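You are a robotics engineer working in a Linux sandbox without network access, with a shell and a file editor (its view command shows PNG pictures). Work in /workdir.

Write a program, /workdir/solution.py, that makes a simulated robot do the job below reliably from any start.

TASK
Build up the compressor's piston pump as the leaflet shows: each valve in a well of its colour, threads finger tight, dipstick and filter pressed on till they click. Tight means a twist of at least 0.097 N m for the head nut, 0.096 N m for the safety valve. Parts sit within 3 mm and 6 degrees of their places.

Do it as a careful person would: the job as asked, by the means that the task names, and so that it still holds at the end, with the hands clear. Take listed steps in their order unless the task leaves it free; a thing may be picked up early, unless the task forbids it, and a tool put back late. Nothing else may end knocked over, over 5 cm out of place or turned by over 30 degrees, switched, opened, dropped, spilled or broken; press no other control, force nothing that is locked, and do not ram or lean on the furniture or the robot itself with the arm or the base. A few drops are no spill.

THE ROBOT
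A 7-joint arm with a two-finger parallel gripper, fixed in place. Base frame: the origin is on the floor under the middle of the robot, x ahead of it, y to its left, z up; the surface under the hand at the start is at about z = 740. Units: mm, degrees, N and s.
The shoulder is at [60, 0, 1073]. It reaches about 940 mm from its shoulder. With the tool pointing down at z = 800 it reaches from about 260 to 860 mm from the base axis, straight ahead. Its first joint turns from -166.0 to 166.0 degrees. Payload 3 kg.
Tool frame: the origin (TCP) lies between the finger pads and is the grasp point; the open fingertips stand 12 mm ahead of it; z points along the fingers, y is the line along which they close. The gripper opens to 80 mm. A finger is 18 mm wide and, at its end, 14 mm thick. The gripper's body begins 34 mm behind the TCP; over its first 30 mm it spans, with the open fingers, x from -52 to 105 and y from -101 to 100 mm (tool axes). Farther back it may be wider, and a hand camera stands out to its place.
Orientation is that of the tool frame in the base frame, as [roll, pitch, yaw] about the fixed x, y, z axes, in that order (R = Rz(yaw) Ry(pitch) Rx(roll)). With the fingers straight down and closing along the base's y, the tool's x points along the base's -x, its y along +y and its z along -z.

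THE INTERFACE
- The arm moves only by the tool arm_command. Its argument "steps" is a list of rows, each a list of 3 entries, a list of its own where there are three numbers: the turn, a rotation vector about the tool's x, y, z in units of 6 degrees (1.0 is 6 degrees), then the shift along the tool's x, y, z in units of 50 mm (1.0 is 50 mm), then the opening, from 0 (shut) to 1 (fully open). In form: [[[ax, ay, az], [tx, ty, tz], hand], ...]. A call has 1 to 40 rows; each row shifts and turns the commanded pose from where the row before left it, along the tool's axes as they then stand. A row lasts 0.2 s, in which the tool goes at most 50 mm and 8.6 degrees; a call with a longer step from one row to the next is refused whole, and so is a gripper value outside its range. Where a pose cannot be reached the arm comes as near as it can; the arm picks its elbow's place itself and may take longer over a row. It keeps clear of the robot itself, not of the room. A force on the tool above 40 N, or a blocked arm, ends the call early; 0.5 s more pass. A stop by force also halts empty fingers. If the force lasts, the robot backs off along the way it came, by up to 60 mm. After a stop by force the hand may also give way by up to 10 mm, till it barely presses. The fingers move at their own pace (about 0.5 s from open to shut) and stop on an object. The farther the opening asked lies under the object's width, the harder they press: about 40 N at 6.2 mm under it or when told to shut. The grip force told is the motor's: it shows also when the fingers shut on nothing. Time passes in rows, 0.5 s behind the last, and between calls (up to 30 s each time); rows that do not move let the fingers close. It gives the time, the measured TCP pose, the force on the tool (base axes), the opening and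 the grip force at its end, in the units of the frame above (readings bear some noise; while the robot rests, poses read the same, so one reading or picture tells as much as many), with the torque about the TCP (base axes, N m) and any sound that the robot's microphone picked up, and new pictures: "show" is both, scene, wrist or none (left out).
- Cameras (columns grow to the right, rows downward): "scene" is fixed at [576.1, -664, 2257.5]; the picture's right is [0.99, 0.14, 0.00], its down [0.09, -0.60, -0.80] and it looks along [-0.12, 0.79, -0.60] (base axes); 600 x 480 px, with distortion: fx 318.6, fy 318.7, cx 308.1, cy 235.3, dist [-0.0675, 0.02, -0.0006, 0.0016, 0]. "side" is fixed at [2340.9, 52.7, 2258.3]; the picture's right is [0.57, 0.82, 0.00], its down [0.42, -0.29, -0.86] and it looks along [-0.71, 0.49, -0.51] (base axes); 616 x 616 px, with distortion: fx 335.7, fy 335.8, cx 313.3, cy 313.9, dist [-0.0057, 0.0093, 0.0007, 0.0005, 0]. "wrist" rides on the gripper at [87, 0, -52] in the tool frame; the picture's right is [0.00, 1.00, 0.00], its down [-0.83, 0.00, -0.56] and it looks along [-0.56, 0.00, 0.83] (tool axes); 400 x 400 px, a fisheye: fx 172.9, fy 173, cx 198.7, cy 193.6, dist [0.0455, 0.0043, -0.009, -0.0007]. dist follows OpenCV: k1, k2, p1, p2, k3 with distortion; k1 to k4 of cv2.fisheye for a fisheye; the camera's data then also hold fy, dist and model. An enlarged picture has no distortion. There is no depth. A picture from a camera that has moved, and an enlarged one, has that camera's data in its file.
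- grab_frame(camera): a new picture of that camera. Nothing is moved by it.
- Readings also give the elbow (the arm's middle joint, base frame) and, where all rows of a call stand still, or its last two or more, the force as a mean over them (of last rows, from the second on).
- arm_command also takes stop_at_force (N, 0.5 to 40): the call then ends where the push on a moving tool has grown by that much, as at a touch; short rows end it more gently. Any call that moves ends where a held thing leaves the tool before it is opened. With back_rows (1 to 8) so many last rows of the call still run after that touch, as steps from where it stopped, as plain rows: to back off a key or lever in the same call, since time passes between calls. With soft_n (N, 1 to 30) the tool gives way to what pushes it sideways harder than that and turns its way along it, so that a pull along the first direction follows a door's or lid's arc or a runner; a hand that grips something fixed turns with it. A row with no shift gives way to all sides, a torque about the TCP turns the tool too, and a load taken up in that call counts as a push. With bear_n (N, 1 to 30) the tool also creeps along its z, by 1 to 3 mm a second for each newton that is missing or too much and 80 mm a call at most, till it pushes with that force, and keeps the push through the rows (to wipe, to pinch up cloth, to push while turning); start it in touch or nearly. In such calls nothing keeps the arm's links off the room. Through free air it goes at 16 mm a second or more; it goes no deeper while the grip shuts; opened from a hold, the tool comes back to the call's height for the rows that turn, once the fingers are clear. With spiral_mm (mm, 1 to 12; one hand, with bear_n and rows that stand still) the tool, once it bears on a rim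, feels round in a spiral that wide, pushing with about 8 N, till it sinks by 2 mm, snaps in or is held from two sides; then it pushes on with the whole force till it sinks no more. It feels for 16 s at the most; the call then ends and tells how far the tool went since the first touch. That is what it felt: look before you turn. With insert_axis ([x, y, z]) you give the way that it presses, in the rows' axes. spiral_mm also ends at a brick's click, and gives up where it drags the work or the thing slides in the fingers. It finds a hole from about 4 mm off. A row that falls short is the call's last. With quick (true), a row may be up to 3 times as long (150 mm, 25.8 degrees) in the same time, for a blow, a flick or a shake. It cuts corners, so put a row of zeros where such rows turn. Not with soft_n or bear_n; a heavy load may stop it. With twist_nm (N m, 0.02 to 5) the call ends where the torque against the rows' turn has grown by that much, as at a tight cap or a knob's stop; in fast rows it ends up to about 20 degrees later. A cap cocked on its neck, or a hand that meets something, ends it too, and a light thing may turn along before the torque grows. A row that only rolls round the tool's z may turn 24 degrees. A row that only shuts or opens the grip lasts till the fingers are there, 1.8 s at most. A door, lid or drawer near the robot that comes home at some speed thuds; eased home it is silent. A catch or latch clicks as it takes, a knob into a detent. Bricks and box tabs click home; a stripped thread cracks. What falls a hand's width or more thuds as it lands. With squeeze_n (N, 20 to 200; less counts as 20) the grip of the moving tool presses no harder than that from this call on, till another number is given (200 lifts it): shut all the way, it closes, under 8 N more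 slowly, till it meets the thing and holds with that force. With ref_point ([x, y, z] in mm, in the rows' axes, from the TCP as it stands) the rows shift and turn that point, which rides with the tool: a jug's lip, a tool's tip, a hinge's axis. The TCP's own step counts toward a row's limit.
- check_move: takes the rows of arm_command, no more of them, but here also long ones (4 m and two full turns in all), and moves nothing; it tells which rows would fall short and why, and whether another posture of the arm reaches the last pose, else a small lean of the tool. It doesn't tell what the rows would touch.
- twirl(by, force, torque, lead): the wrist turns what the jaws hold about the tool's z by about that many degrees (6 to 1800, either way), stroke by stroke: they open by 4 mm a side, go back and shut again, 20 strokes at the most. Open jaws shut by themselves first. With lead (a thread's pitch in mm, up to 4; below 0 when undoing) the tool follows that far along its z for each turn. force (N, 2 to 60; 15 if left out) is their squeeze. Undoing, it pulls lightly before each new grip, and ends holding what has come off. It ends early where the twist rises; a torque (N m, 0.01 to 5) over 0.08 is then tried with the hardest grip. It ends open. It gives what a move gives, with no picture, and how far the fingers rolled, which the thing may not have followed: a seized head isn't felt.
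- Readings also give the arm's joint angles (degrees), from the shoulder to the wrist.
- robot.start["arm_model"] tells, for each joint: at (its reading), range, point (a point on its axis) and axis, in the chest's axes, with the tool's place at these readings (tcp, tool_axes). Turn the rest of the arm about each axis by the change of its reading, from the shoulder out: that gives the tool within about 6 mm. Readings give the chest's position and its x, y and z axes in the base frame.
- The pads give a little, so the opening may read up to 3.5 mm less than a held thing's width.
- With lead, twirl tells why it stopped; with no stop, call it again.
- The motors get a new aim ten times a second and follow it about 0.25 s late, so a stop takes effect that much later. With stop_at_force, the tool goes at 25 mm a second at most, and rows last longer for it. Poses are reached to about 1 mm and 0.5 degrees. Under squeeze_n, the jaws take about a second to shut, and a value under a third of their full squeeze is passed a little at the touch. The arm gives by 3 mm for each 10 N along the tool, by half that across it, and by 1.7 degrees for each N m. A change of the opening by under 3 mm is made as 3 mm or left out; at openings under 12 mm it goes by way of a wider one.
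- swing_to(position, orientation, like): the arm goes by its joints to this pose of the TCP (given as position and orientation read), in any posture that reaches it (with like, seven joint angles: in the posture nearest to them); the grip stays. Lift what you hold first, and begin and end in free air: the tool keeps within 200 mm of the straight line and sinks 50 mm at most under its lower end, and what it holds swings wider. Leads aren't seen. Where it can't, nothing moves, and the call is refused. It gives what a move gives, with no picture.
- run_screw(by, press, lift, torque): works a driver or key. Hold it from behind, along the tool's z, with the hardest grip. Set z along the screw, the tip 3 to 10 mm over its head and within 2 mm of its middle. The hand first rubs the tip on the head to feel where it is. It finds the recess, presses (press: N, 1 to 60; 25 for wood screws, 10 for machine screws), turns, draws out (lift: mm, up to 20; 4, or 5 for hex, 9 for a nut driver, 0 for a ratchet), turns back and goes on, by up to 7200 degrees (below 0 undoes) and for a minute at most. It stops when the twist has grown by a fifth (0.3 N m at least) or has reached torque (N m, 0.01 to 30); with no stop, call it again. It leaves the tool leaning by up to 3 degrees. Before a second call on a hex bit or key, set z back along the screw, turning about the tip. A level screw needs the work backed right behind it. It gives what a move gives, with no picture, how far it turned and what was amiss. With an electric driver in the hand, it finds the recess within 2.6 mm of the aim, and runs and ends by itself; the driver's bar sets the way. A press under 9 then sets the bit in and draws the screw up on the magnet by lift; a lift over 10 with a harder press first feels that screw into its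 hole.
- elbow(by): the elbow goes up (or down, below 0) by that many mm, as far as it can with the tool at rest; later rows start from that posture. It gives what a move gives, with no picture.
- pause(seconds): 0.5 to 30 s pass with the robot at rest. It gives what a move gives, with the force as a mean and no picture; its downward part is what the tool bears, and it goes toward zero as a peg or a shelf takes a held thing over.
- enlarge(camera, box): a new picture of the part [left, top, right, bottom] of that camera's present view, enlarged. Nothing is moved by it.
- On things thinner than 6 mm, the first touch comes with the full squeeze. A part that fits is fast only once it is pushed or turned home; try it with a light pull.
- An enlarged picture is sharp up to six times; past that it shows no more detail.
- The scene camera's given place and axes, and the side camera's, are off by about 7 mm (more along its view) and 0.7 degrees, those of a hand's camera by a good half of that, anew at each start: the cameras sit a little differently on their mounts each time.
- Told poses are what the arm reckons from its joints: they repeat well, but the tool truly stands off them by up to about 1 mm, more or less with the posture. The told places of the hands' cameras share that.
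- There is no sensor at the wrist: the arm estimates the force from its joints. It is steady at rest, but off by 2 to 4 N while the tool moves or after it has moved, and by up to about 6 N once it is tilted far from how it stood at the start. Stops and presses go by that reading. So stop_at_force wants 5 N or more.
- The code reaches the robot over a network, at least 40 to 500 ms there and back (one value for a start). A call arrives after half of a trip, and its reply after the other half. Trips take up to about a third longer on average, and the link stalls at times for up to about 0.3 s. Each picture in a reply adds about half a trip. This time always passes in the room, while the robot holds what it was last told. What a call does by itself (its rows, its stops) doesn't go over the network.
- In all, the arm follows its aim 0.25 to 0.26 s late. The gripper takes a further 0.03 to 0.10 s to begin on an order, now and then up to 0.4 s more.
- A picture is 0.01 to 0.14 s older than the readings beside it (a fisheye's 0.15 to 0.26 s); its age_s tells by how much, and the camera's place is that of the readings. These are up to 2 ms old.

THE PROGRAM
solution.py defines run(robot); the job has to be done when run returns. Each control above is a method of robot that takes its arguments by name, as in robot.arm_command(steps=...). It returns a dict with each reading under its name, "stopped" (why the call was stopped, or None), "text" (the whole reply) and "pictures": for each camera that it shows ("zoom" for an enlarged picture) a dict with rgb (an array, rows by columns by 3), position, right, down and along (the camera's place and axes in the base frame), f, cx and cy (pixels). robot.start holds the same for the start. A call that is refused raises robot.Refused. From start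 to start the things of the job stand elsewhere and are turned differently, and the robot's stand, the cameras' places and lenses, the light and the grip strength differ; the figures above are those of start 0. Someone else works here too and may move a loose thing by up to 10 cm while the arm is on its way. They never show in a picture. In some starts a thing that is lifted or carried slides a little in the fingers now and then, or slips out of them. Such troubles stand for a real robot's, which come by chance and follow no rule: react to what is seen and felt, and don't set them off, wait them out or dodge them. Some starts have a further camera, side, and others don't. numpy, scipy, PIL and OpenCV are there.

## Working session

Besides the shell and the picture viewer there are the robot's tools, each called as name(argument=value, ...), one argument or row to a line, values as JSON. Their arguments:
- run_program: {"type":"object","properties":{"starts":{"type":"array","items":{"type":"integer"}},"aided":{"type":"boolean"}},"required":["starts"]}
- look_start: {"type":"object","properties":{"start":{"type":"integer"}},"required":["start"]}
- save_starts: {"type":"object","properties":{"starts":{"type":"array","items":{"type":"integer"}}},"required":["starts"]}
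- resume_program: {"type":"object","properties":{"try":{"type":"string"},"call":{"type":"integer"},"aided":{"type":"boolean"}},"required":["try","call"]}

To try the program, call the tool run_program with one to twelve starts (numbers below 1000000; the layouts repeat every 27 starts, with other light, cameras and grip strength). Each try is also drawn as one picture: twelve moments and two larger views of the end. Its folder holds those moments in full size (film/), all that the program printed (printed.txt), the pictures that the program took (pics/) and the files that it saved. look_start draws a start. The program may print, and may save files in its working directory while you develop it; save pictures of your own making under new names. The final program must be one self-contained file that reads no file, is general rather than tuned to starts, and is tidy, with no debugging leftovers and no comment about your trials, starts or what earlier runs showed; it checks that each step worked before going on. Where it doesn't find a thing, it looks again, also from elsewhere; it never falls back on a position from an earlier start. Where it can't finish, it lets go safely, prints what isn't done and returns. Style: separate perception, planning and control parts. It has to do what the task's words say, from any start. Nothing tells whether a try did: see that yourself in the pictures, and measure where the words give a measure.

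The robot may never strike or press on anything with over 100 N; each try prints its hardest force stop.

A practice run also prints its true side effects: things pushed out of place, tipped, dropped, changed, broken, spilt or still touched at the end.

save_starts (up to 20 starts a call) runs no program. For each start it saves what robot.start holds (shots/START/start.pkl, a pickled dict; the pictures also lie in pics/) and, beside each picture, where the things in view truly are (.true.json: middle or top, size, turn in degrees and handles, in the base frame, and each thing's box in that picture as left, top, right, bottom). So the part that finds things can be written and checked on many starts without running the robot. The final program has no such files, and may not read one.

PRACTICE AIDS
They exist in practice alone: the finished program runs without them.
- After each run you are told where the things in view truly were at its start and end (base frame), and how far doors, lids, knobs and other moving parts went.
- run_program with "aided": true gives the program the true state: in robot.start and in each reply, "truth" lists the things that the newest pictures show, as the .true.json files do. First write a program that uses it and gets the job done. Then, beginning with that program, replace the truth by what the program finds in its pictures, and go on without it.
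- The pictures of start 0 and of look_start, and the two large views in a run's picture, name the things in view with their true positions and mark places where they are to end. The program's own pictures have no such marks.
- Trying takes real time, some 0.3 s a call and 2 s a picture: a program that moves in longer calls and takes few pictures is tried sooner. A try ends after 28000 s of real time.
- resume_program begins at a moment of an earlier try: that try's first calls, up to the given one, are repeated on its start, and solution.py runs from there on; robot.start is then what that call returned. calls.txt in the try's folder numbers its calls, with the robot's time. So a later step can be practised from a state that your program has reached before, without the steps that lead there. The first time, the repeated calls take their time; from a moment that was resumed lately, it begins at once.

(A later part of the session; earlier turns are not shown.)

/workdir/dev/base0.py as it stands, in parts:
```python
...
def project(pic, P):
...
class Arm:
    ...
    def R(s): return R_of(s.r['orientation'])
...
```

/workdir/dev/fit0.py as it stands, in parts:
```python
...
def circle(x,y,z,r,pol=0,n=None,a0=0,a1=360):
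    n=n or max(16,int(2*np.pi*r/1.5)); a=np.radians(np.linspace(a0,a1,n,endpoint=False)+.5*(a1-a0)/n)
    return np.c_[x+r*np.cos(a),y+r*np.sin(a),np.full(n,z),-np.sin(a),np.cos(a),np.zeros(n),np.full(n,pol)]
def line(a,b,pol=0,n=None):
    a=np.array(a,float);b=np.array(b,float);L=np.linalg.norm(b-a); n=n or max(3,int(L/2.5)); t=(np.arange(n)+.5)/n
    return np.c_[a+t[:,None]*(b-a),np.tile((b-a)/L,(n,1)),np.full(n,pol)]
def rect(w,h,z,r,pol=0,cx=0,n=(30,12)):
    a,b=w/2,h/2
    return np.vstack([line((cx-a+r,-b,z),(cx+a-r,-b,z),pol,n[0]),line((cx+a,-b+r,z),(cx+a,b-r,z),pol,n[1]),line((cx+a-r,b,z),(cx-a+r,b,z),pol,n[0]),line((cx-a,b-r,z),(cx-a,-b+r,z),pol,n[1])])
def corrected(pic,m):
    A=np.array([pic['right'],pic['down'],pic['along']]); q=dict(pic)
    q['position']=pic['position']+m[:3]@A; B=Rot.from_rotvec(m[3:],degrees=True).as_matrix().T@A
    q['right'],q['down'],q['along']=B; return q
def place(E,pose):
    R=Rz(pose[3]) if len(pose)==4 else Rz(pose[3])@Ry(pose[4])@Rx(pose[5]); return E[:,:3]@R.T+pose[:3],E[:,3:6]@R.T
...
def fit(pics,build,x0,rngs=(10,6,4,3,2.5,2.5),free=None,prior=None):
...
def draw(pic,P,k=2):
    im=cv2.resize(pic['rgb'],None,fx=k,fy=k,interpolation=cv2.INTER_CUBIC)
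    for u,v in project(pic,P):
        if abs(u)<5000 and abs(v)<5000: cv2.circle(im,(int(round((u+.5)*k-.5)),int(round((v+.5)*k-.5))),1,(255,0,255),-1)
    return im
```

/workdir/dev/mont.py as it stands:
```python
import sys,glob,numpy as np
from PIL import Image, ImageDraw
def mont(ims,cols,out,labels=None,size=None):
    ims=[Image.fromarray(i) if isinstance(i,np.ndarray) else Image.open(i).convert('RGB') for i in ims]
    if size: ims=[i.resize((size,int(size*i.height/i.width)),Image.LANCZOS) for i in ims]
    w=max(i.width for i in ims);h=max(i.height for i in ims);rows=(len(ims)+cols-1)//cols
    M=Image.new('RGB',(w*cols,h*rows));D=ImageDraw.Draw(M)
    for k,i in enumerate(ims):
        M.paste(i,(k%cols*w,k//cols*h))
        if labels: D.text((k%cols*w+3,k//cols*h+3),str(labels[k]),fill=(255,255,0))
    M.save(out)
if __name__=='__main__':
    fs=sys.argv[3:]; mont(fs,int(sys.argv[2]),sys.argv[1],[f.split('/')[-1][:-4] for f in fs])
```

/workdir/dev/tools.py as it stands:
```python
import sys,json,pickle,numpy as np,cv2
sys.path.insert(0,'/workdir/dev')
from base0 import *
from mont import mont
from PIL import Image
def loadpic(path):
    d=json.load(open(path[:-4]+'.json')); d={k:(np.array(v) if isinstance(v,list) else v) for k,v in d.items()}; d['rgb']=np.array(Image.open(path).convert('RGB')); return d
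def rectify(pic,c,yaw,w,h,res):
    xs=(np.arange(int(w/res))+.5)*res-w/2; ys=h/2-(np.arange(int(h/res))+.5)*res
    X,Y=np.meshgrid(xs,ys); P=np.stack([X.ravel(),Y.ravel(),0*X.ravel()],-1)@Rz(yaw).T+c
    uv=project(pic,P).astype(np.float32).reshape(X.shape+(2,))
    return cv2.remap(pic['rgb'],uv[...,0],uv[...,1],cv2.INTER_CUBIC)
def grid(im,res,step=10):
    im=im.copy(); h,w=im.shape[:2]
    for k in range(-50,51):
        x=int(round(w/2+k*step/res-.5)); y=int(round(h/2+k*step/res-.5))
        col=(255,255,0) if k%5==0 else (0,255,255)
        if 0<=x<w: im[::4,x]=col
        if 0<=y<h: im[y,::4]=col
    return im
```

run_program(
  starts=[2],
  aided=true,
)

```text
start 2: the program ran to its end; ended at 85 s after 66 calls; force stops 0; side effects: none; picture: runs/008_start2/film.png
truly, at the start (base frame, mm): copper gasket middle [223.0, 575.0, 755.0], turned -38.0 degrees; valve plate middle [371.0, 737.0, 745.0], turned -170.0 degrees; delivery valve middle [483.0, 334.0, 747.0], turned 142.0 degrees; intake valve middle [664.0, 322.0, 747.0], turned -16.0 degrees; intake valve middle [763.0, 190.0, 747.0], turned -151.0 degrees; head gasket middle [282.0, 650.0, 755.0], turned -38.0 degrees; cylinder head middle [793.0, 337.0, 767.0], turned 30.0 degrees; pleated element middle [679.0, 162.0, 751.0], turned 74.0 degrees; pump dipstick middle [403.0, 412.0, 750.0], turned -58.0 degrees; safety valve middle [149.0, 754.0, 793.0], turned -52.0 degrees; filter base middle [706.0, 425.0, 749.0], turned 143.0 degrees; filter cover middle [501.0, 216.0, 754.0], turned 163.0 degrees
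truly, at the end (base frame, mm): copper gasket middle [223.0, 575.0, 755.0], turned -38.0 degrees; valve plate middle [371.0, 737.0, 745.0], turned -170.0 degrees; delivery valve middle [624.0, 569.0, 747.0], turned -125.0 degrees; delivery valve middle [483.0, 334.0, 747.0], turned 142.0 degrees; intake valve middle [664.0, 322.0, 747.0], turned -16.0 degrees; intake valve middle [763.0, 190.0, 747.0], turned -151.0 degrees; head gasket middle [282.0, 650.0, 755.0], turned -38.0 degrees; cylinder head middle [793.0, 337.0, 767.0], turned 30.0 degrees; pleated element middle [679.0, 162.0, 751.0], turned 74.0 degrees; head nut middle [357.0, 497.0, 745.0], turned 113.0 degrees; head nut middle [209.0, 469.0, 745.0], turned 46.0 degrees; pump dipstick middle [403.0, 412.0, 750.0], turned -58.0 degrees; safety valve middle [149.0, 754.0, 793.0], turned -52.0 degrees; filter base middle [706.0, 425.0, 749.0], turned 143.0 degrees; filter cover middle [501.0, 216.0, 754.0], turned 163.0 degrees; drilled block middle [173.0, 773.0, 760.0], turned -52.0 degrees
y [-15.7, -24.5, 21.6, 123.1, -12.9, 92.0, 28.7]
x [38.3, -24.3, -22.2, 121.7, -26.9, 98.7, -45.9]
x [38.3, -24.3, -22.2, 121.7, -26.9, 98.7, -45.9]
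-x [-51.8, -37.9, 47.4, 123.5, 2.8, 90.1, 102.1]
[536.5, 538.5, 1019.4] [536.5, 538.1, 1019.9] [179.9, 0.1, -134.7] [39.7, 33.9, 11.8, 78.1, -7.0, 68.6, 6.7] [ 536.72640687  538.22640687 1020.        ]
[480.2, 481.9, 979.5] [480.4, 482.0, 979.6] [-179.9, -0.4, -134.7] [37.5, 21.5, 12.6, 103.7, -5.7, 55.8, 7.3] [480.15786438 481.65786438 980.        ]
[535.6, 453.8, 1020.5] [535.7, 453.8, 1020.7] [179.9, 0.1, 134.9] [43.8, 21.4, -0.2, 97.0, 0.0, 61.5, 88.8] [ 536.72640687  453.37359313 1020.        ]
[506.5, 482.4, 1019.8] [506.2, 483.5, 1020.5] [179.9, -0.1, 71.4] [102.5, 85.4, -105.3, 91.2, 84.9, 105.0, 118.5] [ 451.87359313  538.22640687 1020.        ]
[506.0, 482.4, 1020.3] [505.8, 482.5, 1020.6] [179.9, -0.1, 70.9] [100.9, 90.7, -109.9, 91.4, 90.3, 109.7, 118.8] [ 451.87359313  453.37359313 1020.        ]
[505.8, 482.5, 1020.6] [505.8, 482.5, 1020.6] [179.9, -0.1, 70.9] [100.9, 90.7, -109.9, 91.4, 90.3, 109.7, 118.8] [494.3 495.8 990. ]
79.8
39.8
15.8
0.0
```

```bash
cd /workdir/dev; python3 -c "
from tools import *
np.set_printoptions(precision=2,suppress=True,linewidth=200)
L=pickle.load(open('../runs/008_start2/log.pkl','rb'))
H=[z for z in L if z['tag']=='hand']; print(len(H))
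def rect2(pic,c,ax,ay,w,h,res):
    xs=(np.arange(int(w/res))+.5)*res-w/2; ys=(np.arange(int(h/res))+.5)*res-h/2
    X,Y=np.meshgrid(xs,ys); P=c+X.ravel()[:,None]*ax+Y.ravel()[:,None]*ay
    uv=project(pic,P).astype(np.float32).reshape(X.shape+(2,))
    return grid(cv2.remap(pic['rgb'],uv[...,0],uv[...,1],cv2.INTER_CUBIC),res)
o=[]
for i,ax,sg in ((0,0,1),(2,1,1),(4,1,1),(6,1,1)):
    z=H[i]; R=z['R']; o.append(rect2(z,z['tcp']-R[:,2]*50,R[:,ax]*sg,R[:,2],260,200,.33))
z=H[1]; R=z['R']; o.append(rect2(z,z['tcp']-R[:,2]*150,R[:,0],R[:,2],520,400,.66))
z=H[-1]; R=z['R']; o.append(rect2(z,z['tcp']-R[:,2]*50,R[:,1],R[:,0],320,246,.406))
mont(o,2,'../view/a.png')"
```

```text
9
```

View /workdir/view/a.png

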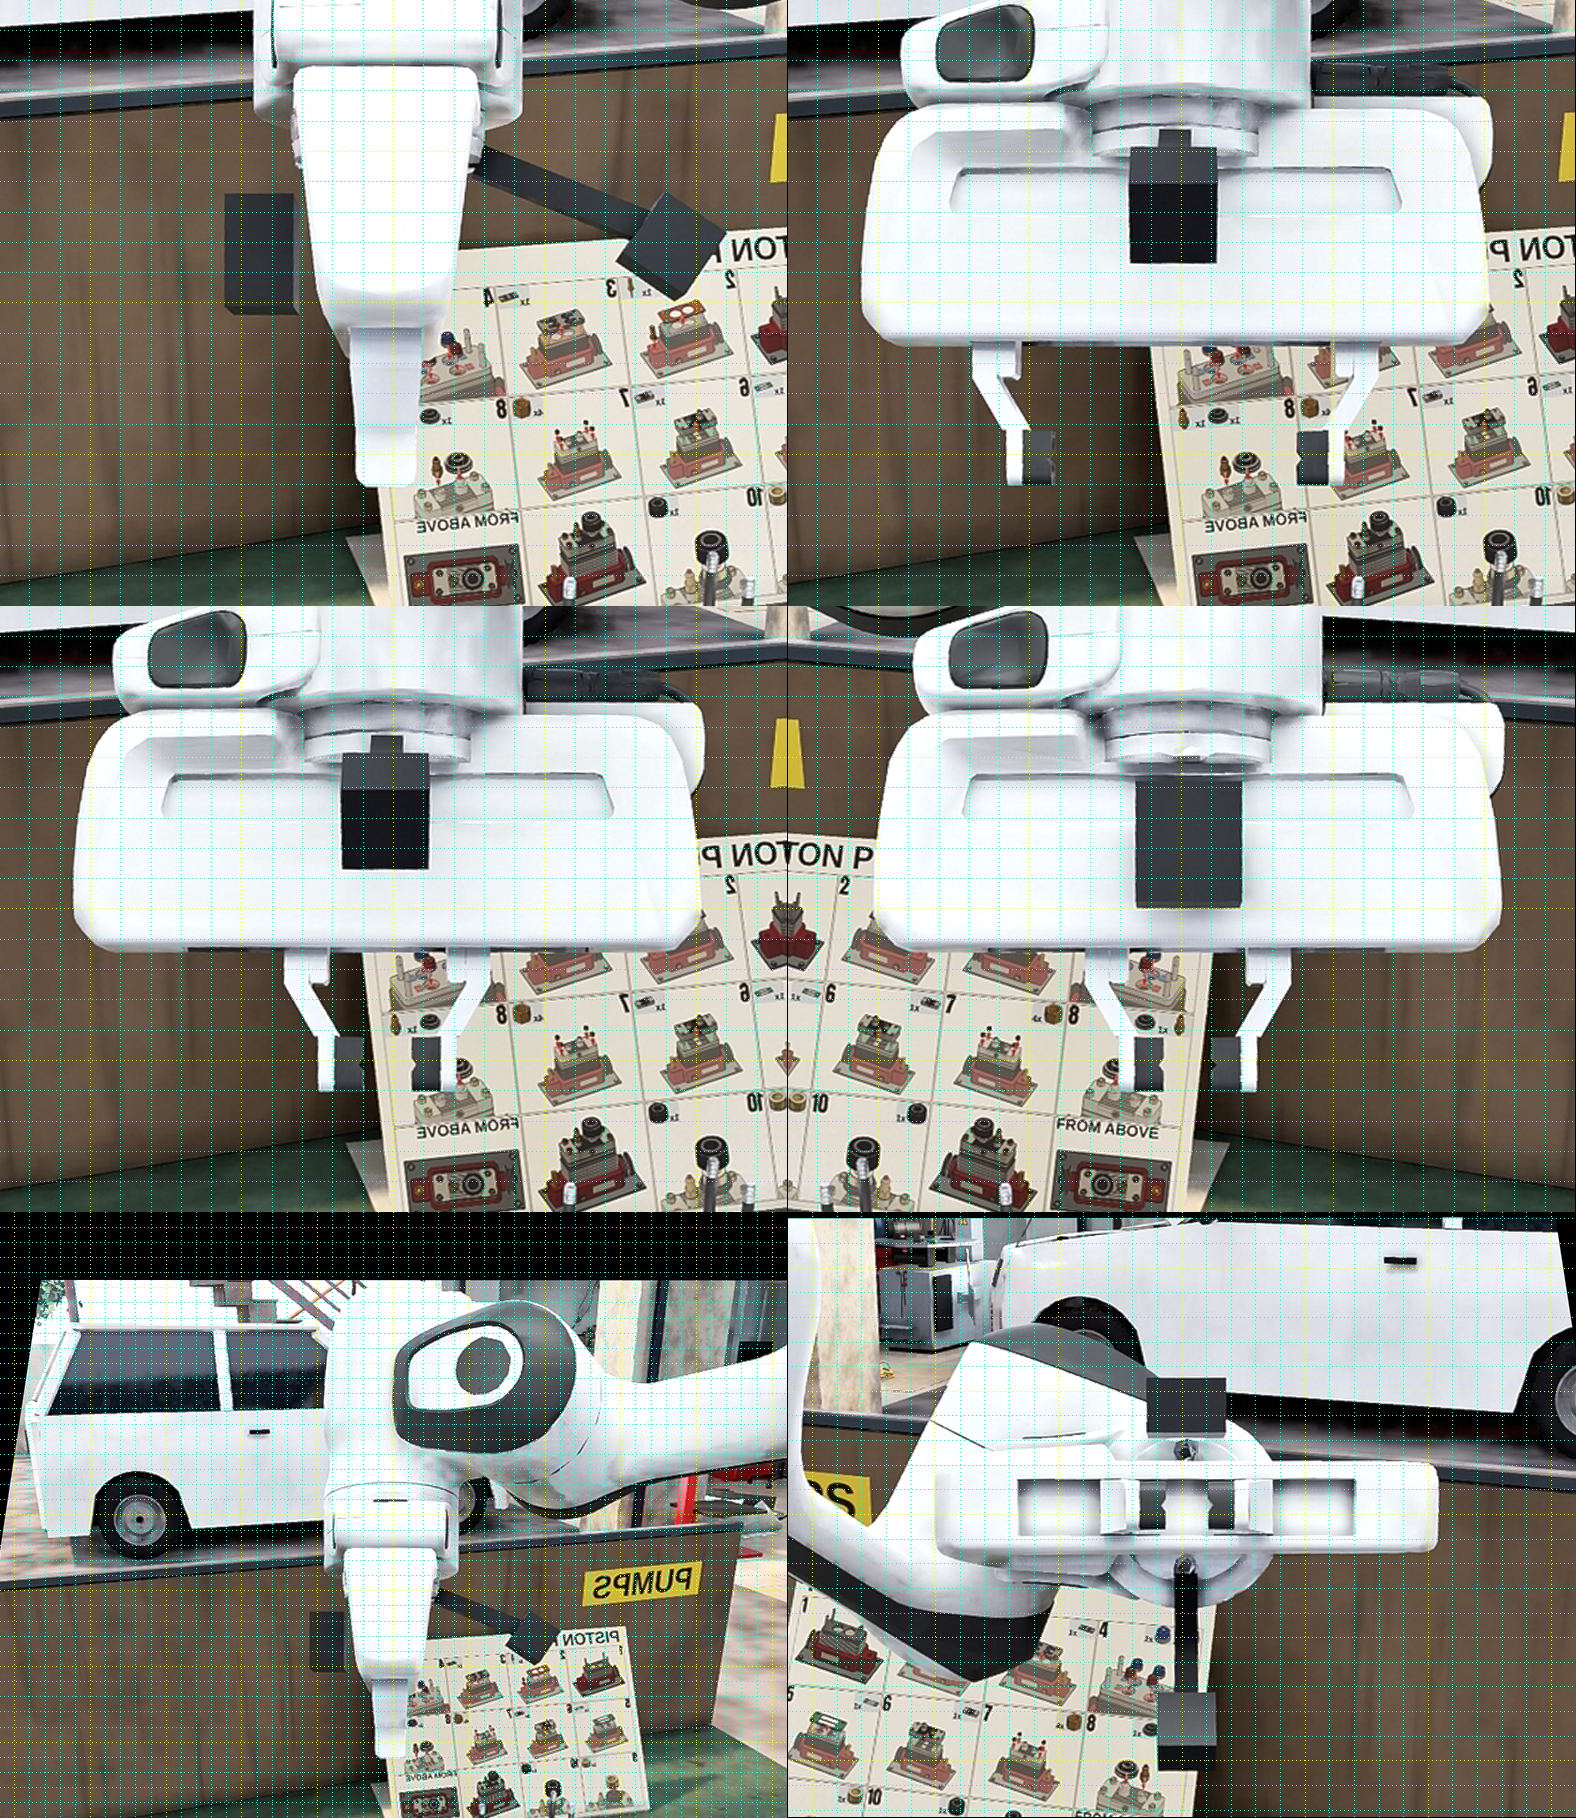

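```bash
cd /workdir/dev; python3 -c "
from tools import *
np.set_printoptions(precision=2,suppress=True,linewidth=200)
L=pickle.load(open('../runs/008_start2/log.pkl','rb'))
H=[z['rgb'] for z in L if z['tag'] in('rest','finger')]
S=[pickle.load(open(f'../shots/{i}/start.pkl','rb'))['pictures']['side']['rgb'][150:450,50:350] for i in (6,17,7)]
mont(H+S,3,'../view/a.png',size=560)
for i in range(0,13):
  T=[{t['name']:t['centre'] for t in json.load(open(f'../shots/{k}/pics/000_scene.true.json'))['things']} for k in (i,i+27)]
  print(i,[T[j].get('cylinder head') for j in (0,1)],[T[j].get('copper gasket') for j in (0,1)])
import glob
D={}
for i in range(40):
  for f in glob.glob(f'../shots/{i}/pics/*.true.json'):
    for t in json.load(open(f))['things']:
      c=t['centre']; D.setdefault(t['name'],set()).add((round(np.hypot(c[0]-60,c[1])),round(np.degrees(np.arctan2(c[1],c[0]-60))),c[2],t['tilt']))
for n,v in D.items():
  v=np.array(list(v)); print(n,len(v),'r',v[:,0].min(),np.sort(v[:,0])[-5:],'az',v[:,1].min(),v[:,1].max(),set(v[:,2]),set(v[:,3]))
"
```

```text
0 [[615.0, 148.0, 767.0], [615.0, 148.0, 767.0]] [[88.0, 481.0, 755.0], [88.0, 481.0, 755.0]]
1 [[659.0, 43.0, 767.0], [659.0, 43.0, 767.0]] [[161.0, 421.0, 755.0], [160.0, 421.0, 755.0]]
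2 [[793.0, 337.0, 767.0], [793.0, 337.0, 767.0]] [[223.0, 575.0, 755.0], [222.0, 575.0, 755.0]]
3 [[489.0, 228.0, 767.0], [489.0, 228.0, 767.0]] [[150.0, 497.0, 755.0], [150.0, 497.0, 755.0]]
4 [[775.0, 307.0, 767.0], [775.0, 307.0, 767.0]] [[163.0, 572.0, 755.0], [163.0, 572.0, 755.0]]
5 [[774.0, 139.0, 767.0], [774.0, 139.0, 767.0]] [[295.0, 338.0, 755.0], [295.0, 338.0, 755.0]]
6 [[753.0, 385.0, 767.0], [753.0, 385.0, 767.0]] [[163.0, 626.0, 755.0], [163.0, 626.0, 755.0]]
7 [[729.0, 196.0, 767.0], [729.0, 196.0, 767.0]] [[106.0, 400.0, 755.0], [106.0, 400.0, 755.0]]
8 [[603.0, 388.0, 767.0], [603.0, 388.0, 767.0]] [[-6.0, 560.0, 755.0], [-6.0, 560.0, 755.0]]
9 [[579.0, 35.0, 767.0], [579.0, 35.0, 767.0]] [[28.0, 562.0, 755.0], [28.0, 562.0, 755.0]]
10 [[434.0, 275.0, 767.0], [434.0, 275.0, 767.0]] [[45.0, 535.0, 755.0], [45.0, 535.0, 755.0]]
11 [[780.0, 307.0, 767.0], [780.0, 307.0, 767.0]] [[194.0, 460.0, 755.0], [194.0, 460.0, 755.0]]
12 [[637.0, 366.0, 767.0], [637.0, 366.0, 767.0]] [[74.0, 530.0, 755.0], [74.0, 530.0, 755.0]]
copper gasket 28 r 403.0 [597. 598. 634. 651. 655.] az 37.0 97.0 {np.float64(755.0)} {np.float64(0.0)}
valve plate 28 r 473.0 [782. 788. 800. 809. 872.] az 39.0 93.0 {np.float64(745.0)} {np.float64(0.0)}
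delivery valve 52 r 239.0 [763. 783. 801. 802. 822.] az -12.0 87.0 {np.float64(747.0)} {np.float64(0.0)}
intake valve 51 r 235.0 [756. 778. 807. 817. 831.] az -28.0 68.0 {np.float64(747.0)} {np.float64(0.0)}
head gasket 28 r 488.0 [653. 687. 724. 724. 742.] az 38.0 91.0 {np.float64(755.0)} {np.float64(0.0)}
cylinder head 27 r 354.0 [783. 793. 793. 807. 819.] az 0.0 39.0 {np.float64(767.0)} {np.float64(0.0)}
pleated element 27 r 345.0 [757. 763. 784. 810. 878.] az -29.0 74.0 {np.float64(751.0)} {np.float64(0.0)}
pump dipstick 27 r 438.0 [736. 774. 792. 801. 824.] az 3.0 100.0 {np.float64(753.0), np.float64(750.0)} {np.float64(90.0), np.float64(83.0), np.float64(85.0), np.float64(95.0)}
safety valve 26 r 468.0 [765. 802. 820. 824. 826.] az 54.0 106.0 {np.float64(793.0)} {np.float64(0.0)}
filter base 28 r 388.0 [722. 766. 771. 773. 813.] az -17.0 86.0 {np.float64(749.0)} {np.float64(0.0)}
filter cover 23 r 359.0 [664. 684. 741. 756. 868.] az -11.0 53.0 {np.float64(754.0)} {np.float64(0.0)}
gasket rest 10 r 445.0 [543. 565. 567. 588. 595.] az 54.0 93.0 {np.float64(747.0)} {np.float64(0.0)}
drilled block 3 r 508.0 [508. 565. 733.] az 59.0 84.0 {np.float64(760.0)} {np.float64(0.0)}
head nut 74 r 319.0 [784. 785. 788. 797. 843.] az -3.0 96.0 {np.float64(745.0)} {np.float64(0.0)}
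```

View /workdir/view/a.png

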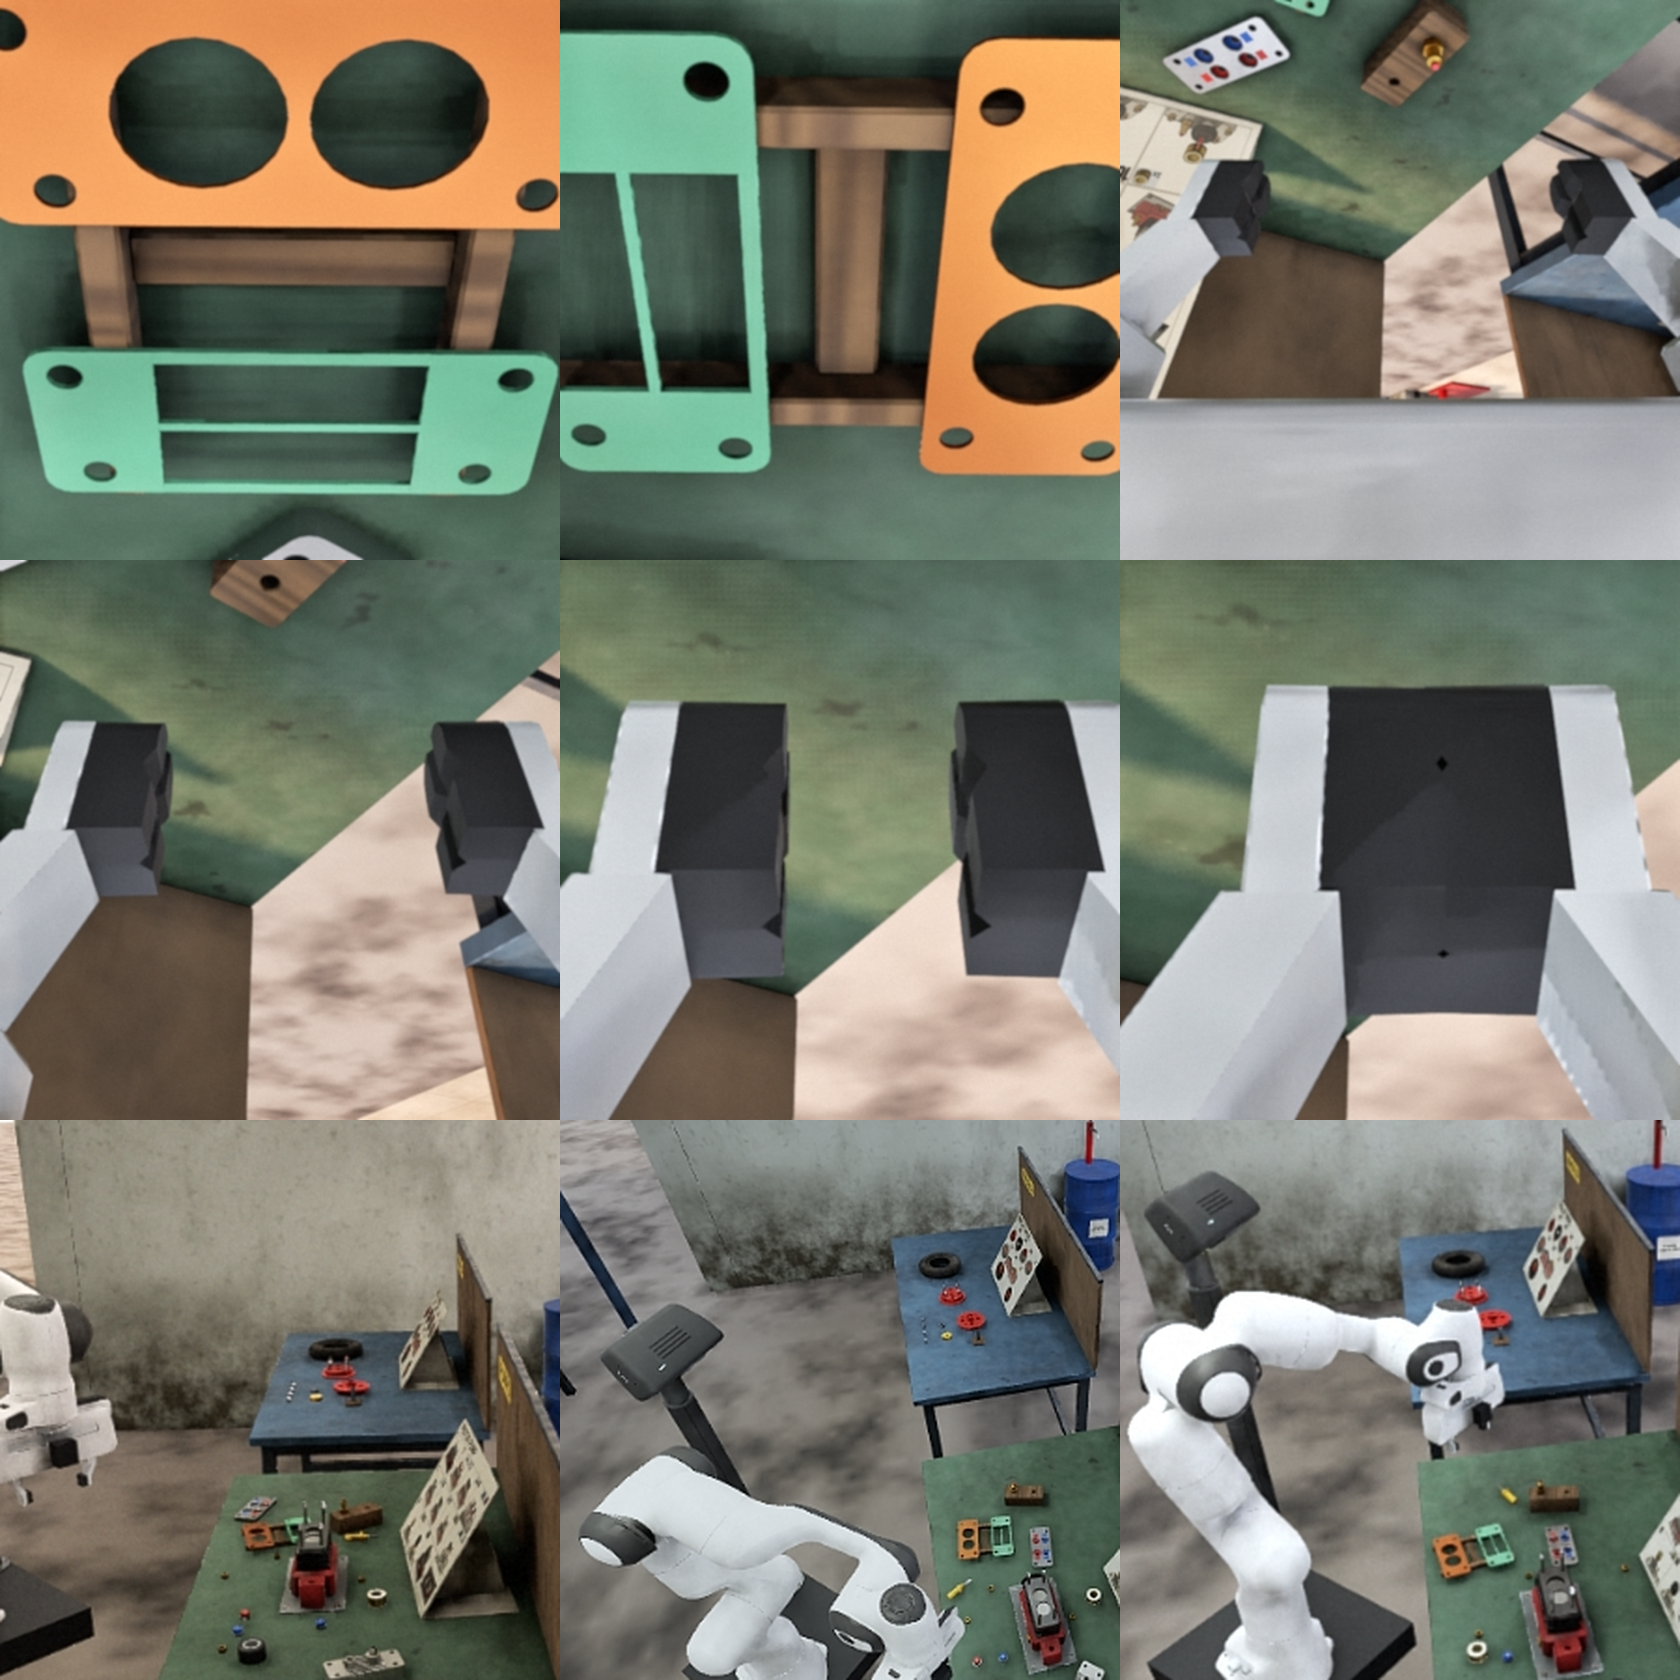

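```bash
cd /workdir/dev; python3 -c "
from tools import *
import glob
np.set_printoptions(precision=1,suppress=True,linewidth=200)
for i in range(27):
  s=pickle.load(open(f'../shots/{i}/start.pkl','rb')); m=s['arm_model']; P=np.array(m['point'])
  T={}
  for k in (i,i+27):
   for f in glob.glob(f'../shots/{k}/pics/*.true.json'):
    for t in json.load(open(f))['things']: T[(t['name'],round(t['centre'][0]/9),round(t['centre'][1]/9))]=t
  far=[(t['name'],t['centre'][:2],round(np.hypot(t['centre'][0]-P[0,0],t['centre'][1]-P[0,1]))) for t in T.values() if np.hypot(t['centre'][0]-P[0,0],t['centre'][1]-P[0,1])>790]
  print(i,P[0],np.linalg.norm(np.diff(np.vstack([P,m['tcp']]),axis=0),axis=1),m['range'][6],len(T),far,[t['tilt'] for t in T.values() if 'dip' in t['name']])
"
```

```text
0 [60.  0.  0.] [  0.  316.   82.6 392.8   0.  138.5 100. ] [-209.0, 119.0] 18 [] [95]
1 [60.  0.  0.] [  0.  316.   82.5 392.8   0.  138.5 100. ] [-209.0, 119.0] 16 [('intake valve', [844.0, 275.0], 831)] [95]
2 [60.  0.  0.] [  0.  316.   82.5 392.7   0.  138.6 100. ] [-209.0, 119.0] 17 [('valve plate', [371.0, 737.0], 800), ('cylinder head', [793.0, 337.0], 807), ('delivery valve', [624.0, 570.0], 802)] [95]
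3 [60.  0.  0.] [  0.  316.   82.5 392.8   0.  138.6 100. ] [-209.0, 119.0] 18 [('intake valve', [802.0, 343.0], 817)] [95]
4 [60.  0.  0.] [  0.  316.   82.5 392.7   0.  138.6 100. ] [-209.0, 119.0] 17 [('head nut', [496.0, 722.0], 843), ('pump dipstick', [444.0, 693.0], 792), ('safety valve', [245.0, 780.0], 802)] [95]
5 [60.  0.  0.] [  0.  316.1  82.5 392.7   0.  138.5 100. ] [-209.0, 119.0] 18 [('delivery valve', [844.0, 247.0], 822)] [95]
6 [60.  0.  0.] [  0.  316.   82.5 392.8   0.  138.5 100. ] [-209.0, 119.0] 17 [('cylinder head', [753.0, 385.0], 793), ('pump dipstick', [341.0, 775.0], 824), ('safety valve', [265.0, 794.0], 820)] [95]
7 [60.  0.  0.] [  0.  316.   82.6 392.7   0.  138.6 100. ] [-209.0, 119.0] 18 [] [95]
8 [60.  0.  0.] [  0.  316.   82.5 392.8   0.  138.5 100. ] [-209.0, 119.0] 18 [] [95]
9 [60.  0.  0.] [  0.  316.   82.5 392.7   0.  138.5 100. ] [-209.0, 119.0] 16 [] [90]
10 [60.  0.  0.] [  0.  316.   82.5 392.7   0.  138.5 100. ] [-209.0, 119.0] 17 [('safety valve', [94.0, 823.0], 824)] [95]
11 [60.  0.  0.] [  0.  316.1  82.5 392.7   0.  138.6 100. ] [-209.0, 119.0] 13 [('pump dipstick', [279.0, 770.0], 801)] [95]
12 [60.  0.  0.] [  0.  316.   82.6 392.7   0.  138.6 100. ] [-209.0, 119.0] 17 [] [95]
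13 [60.  0.  0.] [  0.  316.   82.5 392.8   0.  138.5 100. ] [-209.0, 119.0] 12 [('valve plate', [392.0, 738.0], 809), ('pleated element', [577.0, 623.0], 810), ('head nut', [150.0, 792.0], 797)] [95]
14 [60.  0.  0.] [  0.  316.   82.5 392.8   0.  138.5 100. ] [-209.0, 119.0] 15 [('valve plate', [552.0, 720.0], 872)] [95]
15 [60.  0.  0.] [  0.  316.   82.5 392.8   0.  138.5 100. ] [-209.0, 119.0] 10 [] [95]
16 [60.  0.  0.] [  0.  316.   82.5 392.7   0.  138.5 100. ] [-209.0, 119.0] 16 [('intake valve', [866.0, 33.0], 807), ('cylinder head', [853.0, 206.0], 819)] [95]
17 [60.  0.  0.] [  0.  316.   82.5 392.7   0.  138.6 100. ] [-209.0, 119.0] 16 [] [95]
18 [60.  0.  0.] [  0.  316.   82.5 392.7   0.  138.6 100. ] [-209.0, 119.0] 16 [] [95]
19 [60.  0.  0.] [  0.  316.   82.4 392.8   0.  138.5 100. ] [-209.0, 119.0] 16 [('cylinder head', [836.0, 162.0], 793)] [85]
20 [60.  0.  0.] [  0.  316.   82.4 392.7   0.  138.6 100. ] [-209.0, 119.0] 16 [] [95]
21 [60.  0.  0.] [  0.  316.   82.4 392.8   0.  138.6 100. ] [-209.0, 119.0] 16 [] [95]
22 [60.  0.  0.] [  0.  316.   82.5 392.8   0.  138.4 100. ] [-209.0, 119.0] 14 [] [83]
23 [60.  0.  0.] [  0.  316.   82.5 392.8   0.  138.5 100. ] [-209.0, 119.0] 14 [] [95]
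24 [60.  0.  0.] [  0.  316.   82.5 392.8   0.  138.6 100. ] [-209.0, 119.0] 16 [('pleated element', [932.0, 104.0], 878), ('filter base', [836.0, -243.0], 813), ('filter cover', [917.0, -139.0], 868)] [95]
25 [60.  0.  0.] [  0.  316.   82.4 392.8   0.  138.5 100. ] [-209.0, 119.0] 16 [('delivery valve', [607.0, 585.0], 801), ('safety valve', [-8.0, 823.0], 826)] [95]
26 [60.  0.  0.] [  0.  316.   82.5 392.8   0.  138.5 100. ] [-209.0, 119.0] 13 [] [95]
```

```bash
cd /workdir/dev; cat > m2.py <<'EOF'
from fit0 import *
np.set_printoptions(precision=2,suppress=True,linewidth=200)
A=pickle.load(open('../runs/008_start2/log.pkl','rb'))
B=pickle.load(open('../runs/006_start2/log.pkl','rb'))[:12]
L=[z for z in A if z['tag']=='pump'][:5]; L2=[z for z in A if z['tag']=='pump2'][:5]
for a,b in zip(L,L2): print(a['position'],b['position'],a['tcp'],a['R'].T@(a['position']-a['tcp']))
E=np.vstack([circle(s*20,0,0,18,-1,60) for s in(-1,1)]+[rect(132,56,0,10,0)]+[circle(s*56,-19,49.5,2.7,0,16) for s in(-1,1)]+[circle(s*51,19,49.5,2.7,0,16) for s in(-1,1)]+[circle(97,0,-55.5,5.8,-1,24)])
def build(x,k,p):
    P,T=place(E,x[:4]); return corrected(p,x[4:10]),P,T,E[:,6]
x0=[494.3,495.8,853.2,-44.9,-3.4,.3,4.3,0,.24,-.1]
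for S in (L,L2,B,L+B):
    x=fit(S,build,x0,rngs=(6,4,3,2.5)); print(x)
for p in L2+B:
    y=fit([p],build,x,free=range(4),rngs=(4,3,2.5,2.5)); print(y[:4]-x[:4])
EOF
python3 m2.py
```

```text
[ 475.4  476.6 1072.4] [ 475.4  476.6 1072.3] [ 536.5  538.1 1019.9] [ 86.6    0.26 -52.65]
[ 419.3  421.  1033.1] [ 419.3  421.  1033.1] [480.4 482.  979.6] [ 86.71   0.43 -52.9 ]
[ 474.5  514.9 1073.2] [ 474.5  514.9 1073.2] [ 535.7  453.8 1020.7] [ 86.39  -0.13 -52.65]
[ 533.5  565.2 1073. ] [ 533.5  565.2 1072.9] [ 506.2  483.5 1020.5] [ 86.23  -0.09 -52.35]
[ 533.4  564.1 1073.5] [ 533.4  564.1 1073.5] [ 505.8  482.5 1020.6] [ 86.23  -0.53 -52.75]
med res px [0.33, 0.3, 0.39, 0.53, 0.3] ['0.97', '0.86', '1.00', '0.92', '0.91']
[494.83 495.83 813.14 -44.91  -3.25 -22.92  38.72  -0.14   0.17  -0.09]
med res px [0.33, 0.32, 0.4, 0.41, 0.31] ['0.97', '0.87', '1.00', '0.91', '0.91']
[494.79 495.85 822.51 -44.91  -3.17 -17.56  31.08  -0.1    0.17  -0.1 ]
med res px [0.93, 0.4, 0.26, 0.69, 0.44, 0.82, 0.4, 0.4, 0.54, 0.38, 0.48, 0.6] ['0.92', '0.85', '0.95', '0.79', '0.95', '0.89', '0.83', '0.97', '0.85', '0.86', '0.87', '0.78']
[494.27 495.75 853.76 -44.91  -3.25   1.03   4.88   0.18   0.22  -0.12]
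med res px [0.34, 0.9, 0.35, 1.01, 0.55, 0.69, 0.79, 0.29, 0.88, 0.42, 0.97, 0.47, 0.59, 0.38, 0.34, 0.47, 0.69] ['0.97', '0.83', '1.00', '0.87', '0.90', '0.99', '0.83', '0.95', '0.77', '0.95', '0.75', '0.83', '0.93', '0.85', '0.86', '0.89', '0.77']
[494.46 495.74 853.92 -45.01  -3.03   0.42   4.69  -0.     0.11  -0.04]
med res px [0.3] ['0.98']
[-0.07 -0.1   0.32 -0.04]
med res px [0.33] ['0.87']
[ 0.28 -0.05  0.45 -0.11]
med res px [0.32] ['1.00']
[-0.01 -0.    0.34 -0.09]
med res px [0.27] ['0.92']
[0.51 0.5  0.49 0.12]
med res px [0.27] ['0.92']
[0.38 0.33 0.69 0.15]
med res px [0.32] ['1.00']
[ 0.38 -0.25  0.63 -0.07]
med res px [0.33] ['0.86']
[-0.23 -0.33 -0.14 -0.12]
med res px [0.24] ['0.97']
[-0.09 -0.04  0.19  0.03]
med res px [0.28] ['0.82']
[-0.64  0.42  0.14  0.01]
med res px [0.26] ['0.95']
[-0.05  0.47  2.22 -0.16]
med res px [0.33] ['0.97']
[-0.95  0.17  0.24 -0.28]
med res px [0.33] ['0.83']
[ 0.05 -0.07  0.56 -0.12]
med res px [0.3] ['0.99']
[-0.33 -0.4  -0.37 -0.18]
med res px [0.24] ['0.85']
[ 0.03 -0.07 -0.26  0.11]
med res px [0.26] ['0.86']
[-0.13 -0.02  0.23  0.11]
med res px [0.28] ['0.95']
[ 0.06  0.46 -1.77  0.27]
med res px [0.34] ['0.76']
[ 0.63 -0.07  0.02 -0.41]
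```

```bash
cd /workdir/dev; cat > m3.py <<'EOF'
from fit0 import *
np.set_printoptions(precision=2,suppress=True,linewidth=200)
A=pickle.load(open('../runs/008_start2/log.pkl','rb'))
F=[z for z in A if z['tag']=='finger']
th=np.arctan2(.5626,.8267); NOM=np.array([[0,1,0],[-np.cos(th),0,-np.sin(th)],[-np.sin(th),0,np.cos(th)]])
def intool(p):
    q=dict(p); q['position']=np.array([86.45,0,-52.7]); q['right'],q['down'],q['along']=NOM; q['fl']=cv2.GaussianBlur(p['rgb'].astype(np.float32),(0,0),.7); return q
F=[intool(p) for p in F]
names='mx my mz rx ry rz hx zt zp pt ft hb pt2'.split()
x0=[-3.1,.4,4.7,0,.15,-.05,8.75,12,-6,9.4,14,8.75,9.4]
def model(x,w):
    g=dict(zip(names,x)); E=[]
    hx,zt,zp,pt,ft=g['hx'],g['zt'],g['zp'],g['pt'],g['ft']
    for s in(-1,1):
        y=s*w/2
        E+=[line((hx,y+s*pt,zt-3),(hx,y+s*pt,zp+1),0,12),line((hx-3,y+s*g['pt2'],zp),(-hx+2,y+s*g['pt2'],zp),0,10),line((hx,y+s*1,zp),(hx,y+s*(pt-1),zp),0,8),line((-g['hb'],y+s*1,zp),(-g['hb'],y+s*(pt-1),zp),0,8),line((hx,y+s*1,zt),(hx,y+s*(ft-1),zt),0,10)]
    return np.vstack(E)
W=[80,40,16,0]
def build(x,k,p):
    E=model(x,W[k]); return corrected(p,x[:6]),E[:,:3],E[:,3:6],E[:,6]
x=np.array(x0)
x=fit(F,build,x,free=[0,1,2],rngs=(12,8,6,4)); print(dict(zip(names,x.round(2).tolist())))
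x=fit(F,build,x,free=[0,1,2,4,5,7,9,11,12],rngs=(8,6,4,3)); print(dict(zip(names,x.round(2).tolist())))
mont([draw(*build(x,k,F[k])[:2]) for k in range(4)],2,'../view/a.png')
q=corrected(F[0],x[:6]); print(q['position'])
q=corrected(F[0],np.array(x0[:6])); print(q['position'])
EOF
python3 m3.py
```

```text
med res px [0.47, 0.31, 0.24, 0.7] ['0.89', '0.58', '0.52', '0.17']
{'mx': -3.26, 'my': -1.34, 'mz': 6.61, 'rx': 0.0, 'ry': 0.15, 'rz': -0.05, 'hx': 8.75, 'zt': 12.0, 'zp': -6.0, 'pt': 9.4, 'ft': 14.0, 'hb': 8.75, 'pt2': 9.4}
med res px [0.33, 0.19, 0.18, 0.44] ['0.89', '0.77', '0.72', '0.17']
{'mx': -3.58, 'my': -1.25, 'mz': 6.74, 'rx': 0.0, 'ry': 0.35, 'rz': -0.07, 'hx': 8.75, 'zt': 11.56, 'zp': -6.0, 'pt': 9.37, 'ft': 14.0, 'hb': 8.81, 'pt2': 8.2}
[ 83.69  -3.58 -46.42]
[ 83.48  -3.1  -49.04]
```

View /workdir/view/a.png

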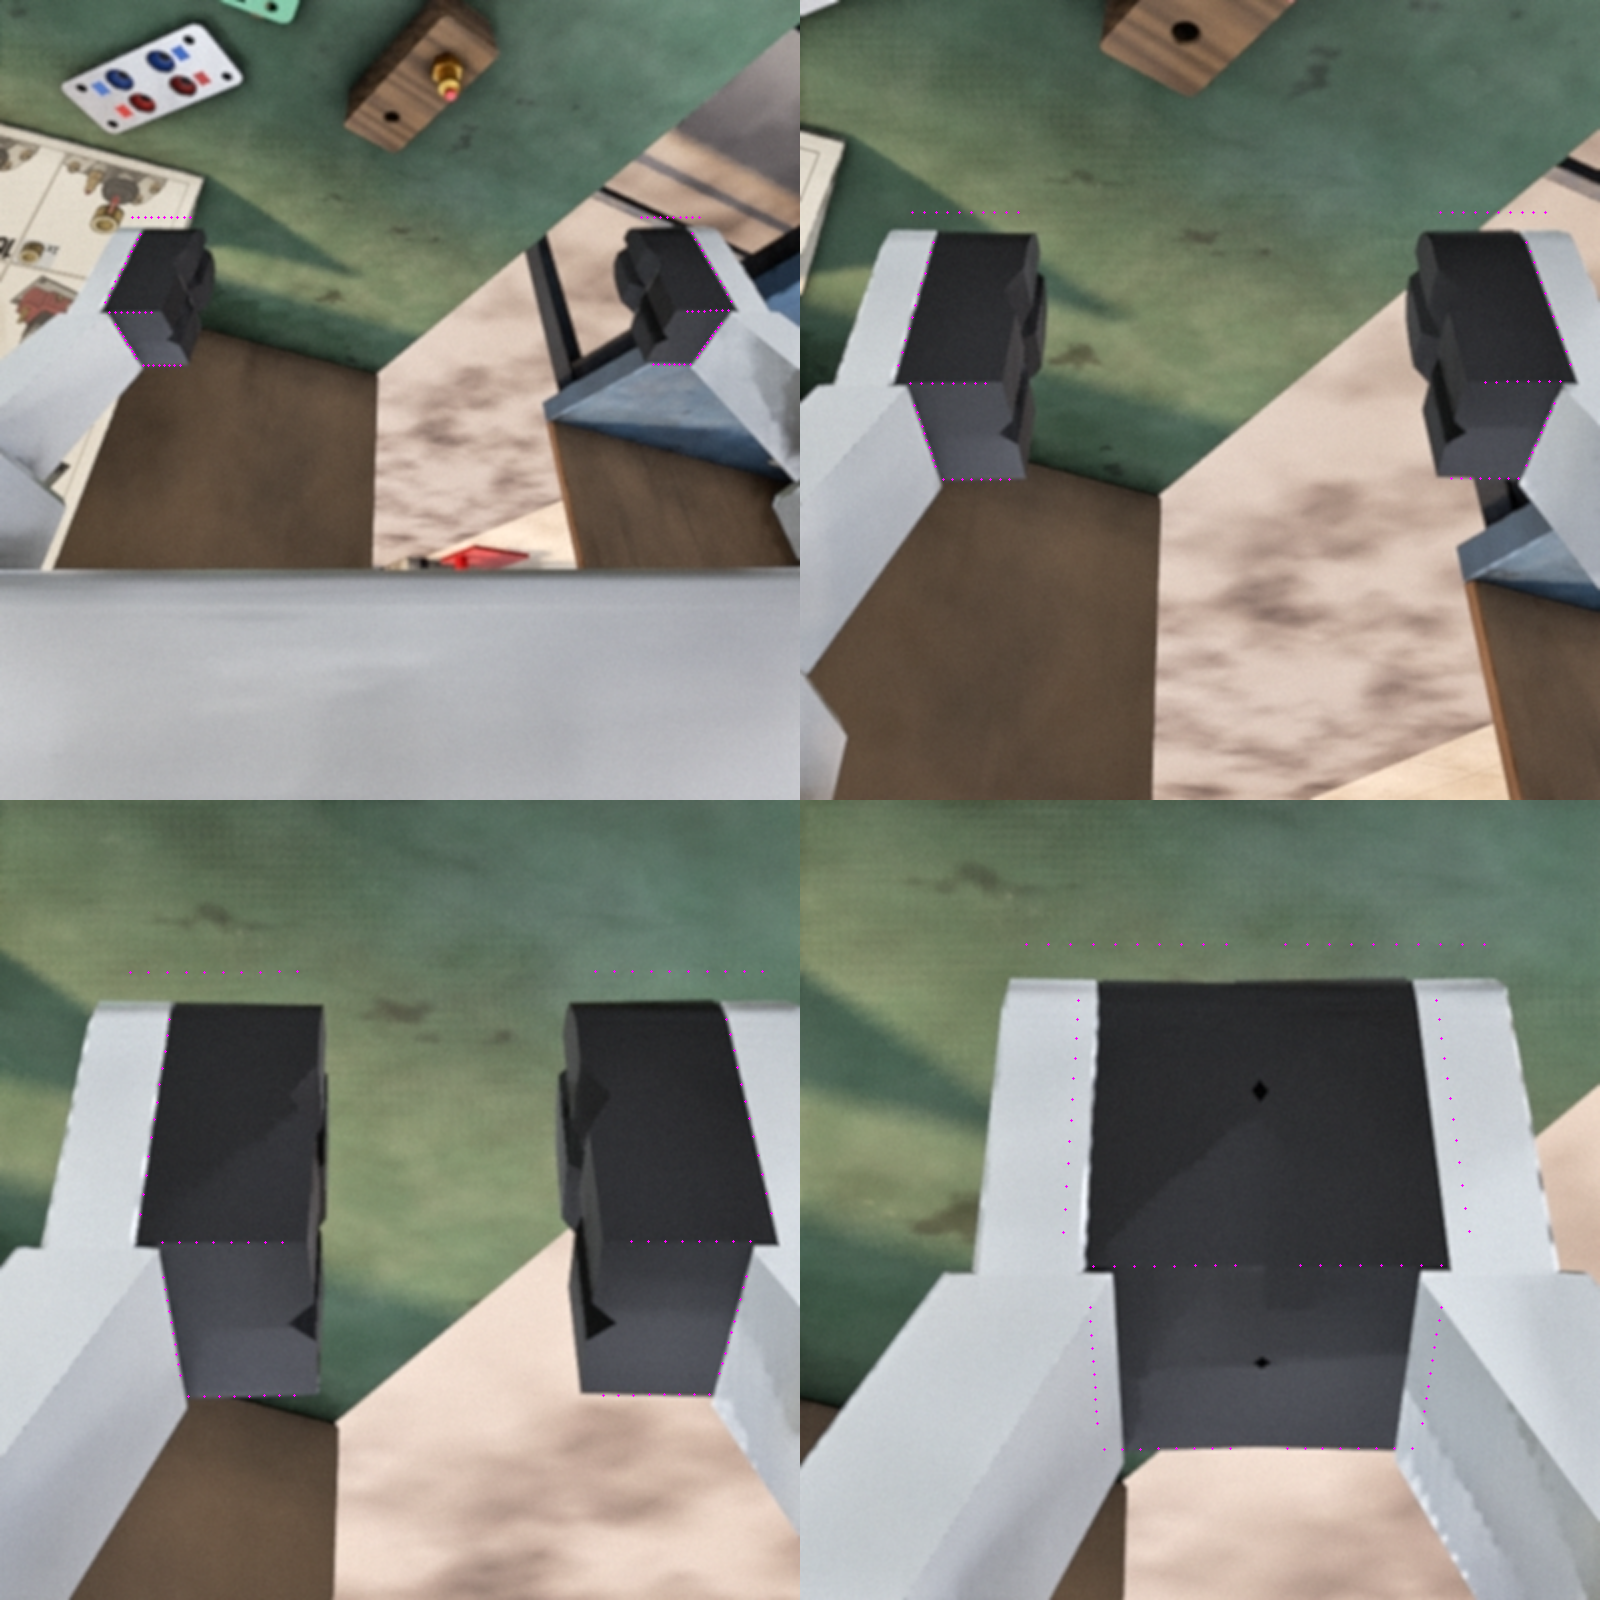

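```bash
cd /workdir/dev; cat > m4.py <<'EOF'
from fit0 import *
np.set_printoptions(precision=2,suppress=True,linewidth=200)
m=np.array([-3.4,-1.3,6.8,0,.25,-.07])
Z={z['tag']:corrected(z,m) for z in pickle.load(open('../runs/005_start2/log.pkl','rb'))}
o=[]
for tag,c,yaw in (('copper_obl',[223,575,755.5],-38),('headg_obl',[282,650,755.5],-38),('plate_obl',[371,737,750],-170),('head_obl',[793,337,768],30),('head_top',[793,337,768],30),('dip_top',[403,412,750],-58+90)):
    o.append(grid(rectify(Z[tag],np.array(c,float),yaw,150,80 if tag!='dip_top' else 80,.19),.19))
mont(o,2,'../view/a.png')
EOF
python3 m4.py
```

```text
(no output)
```

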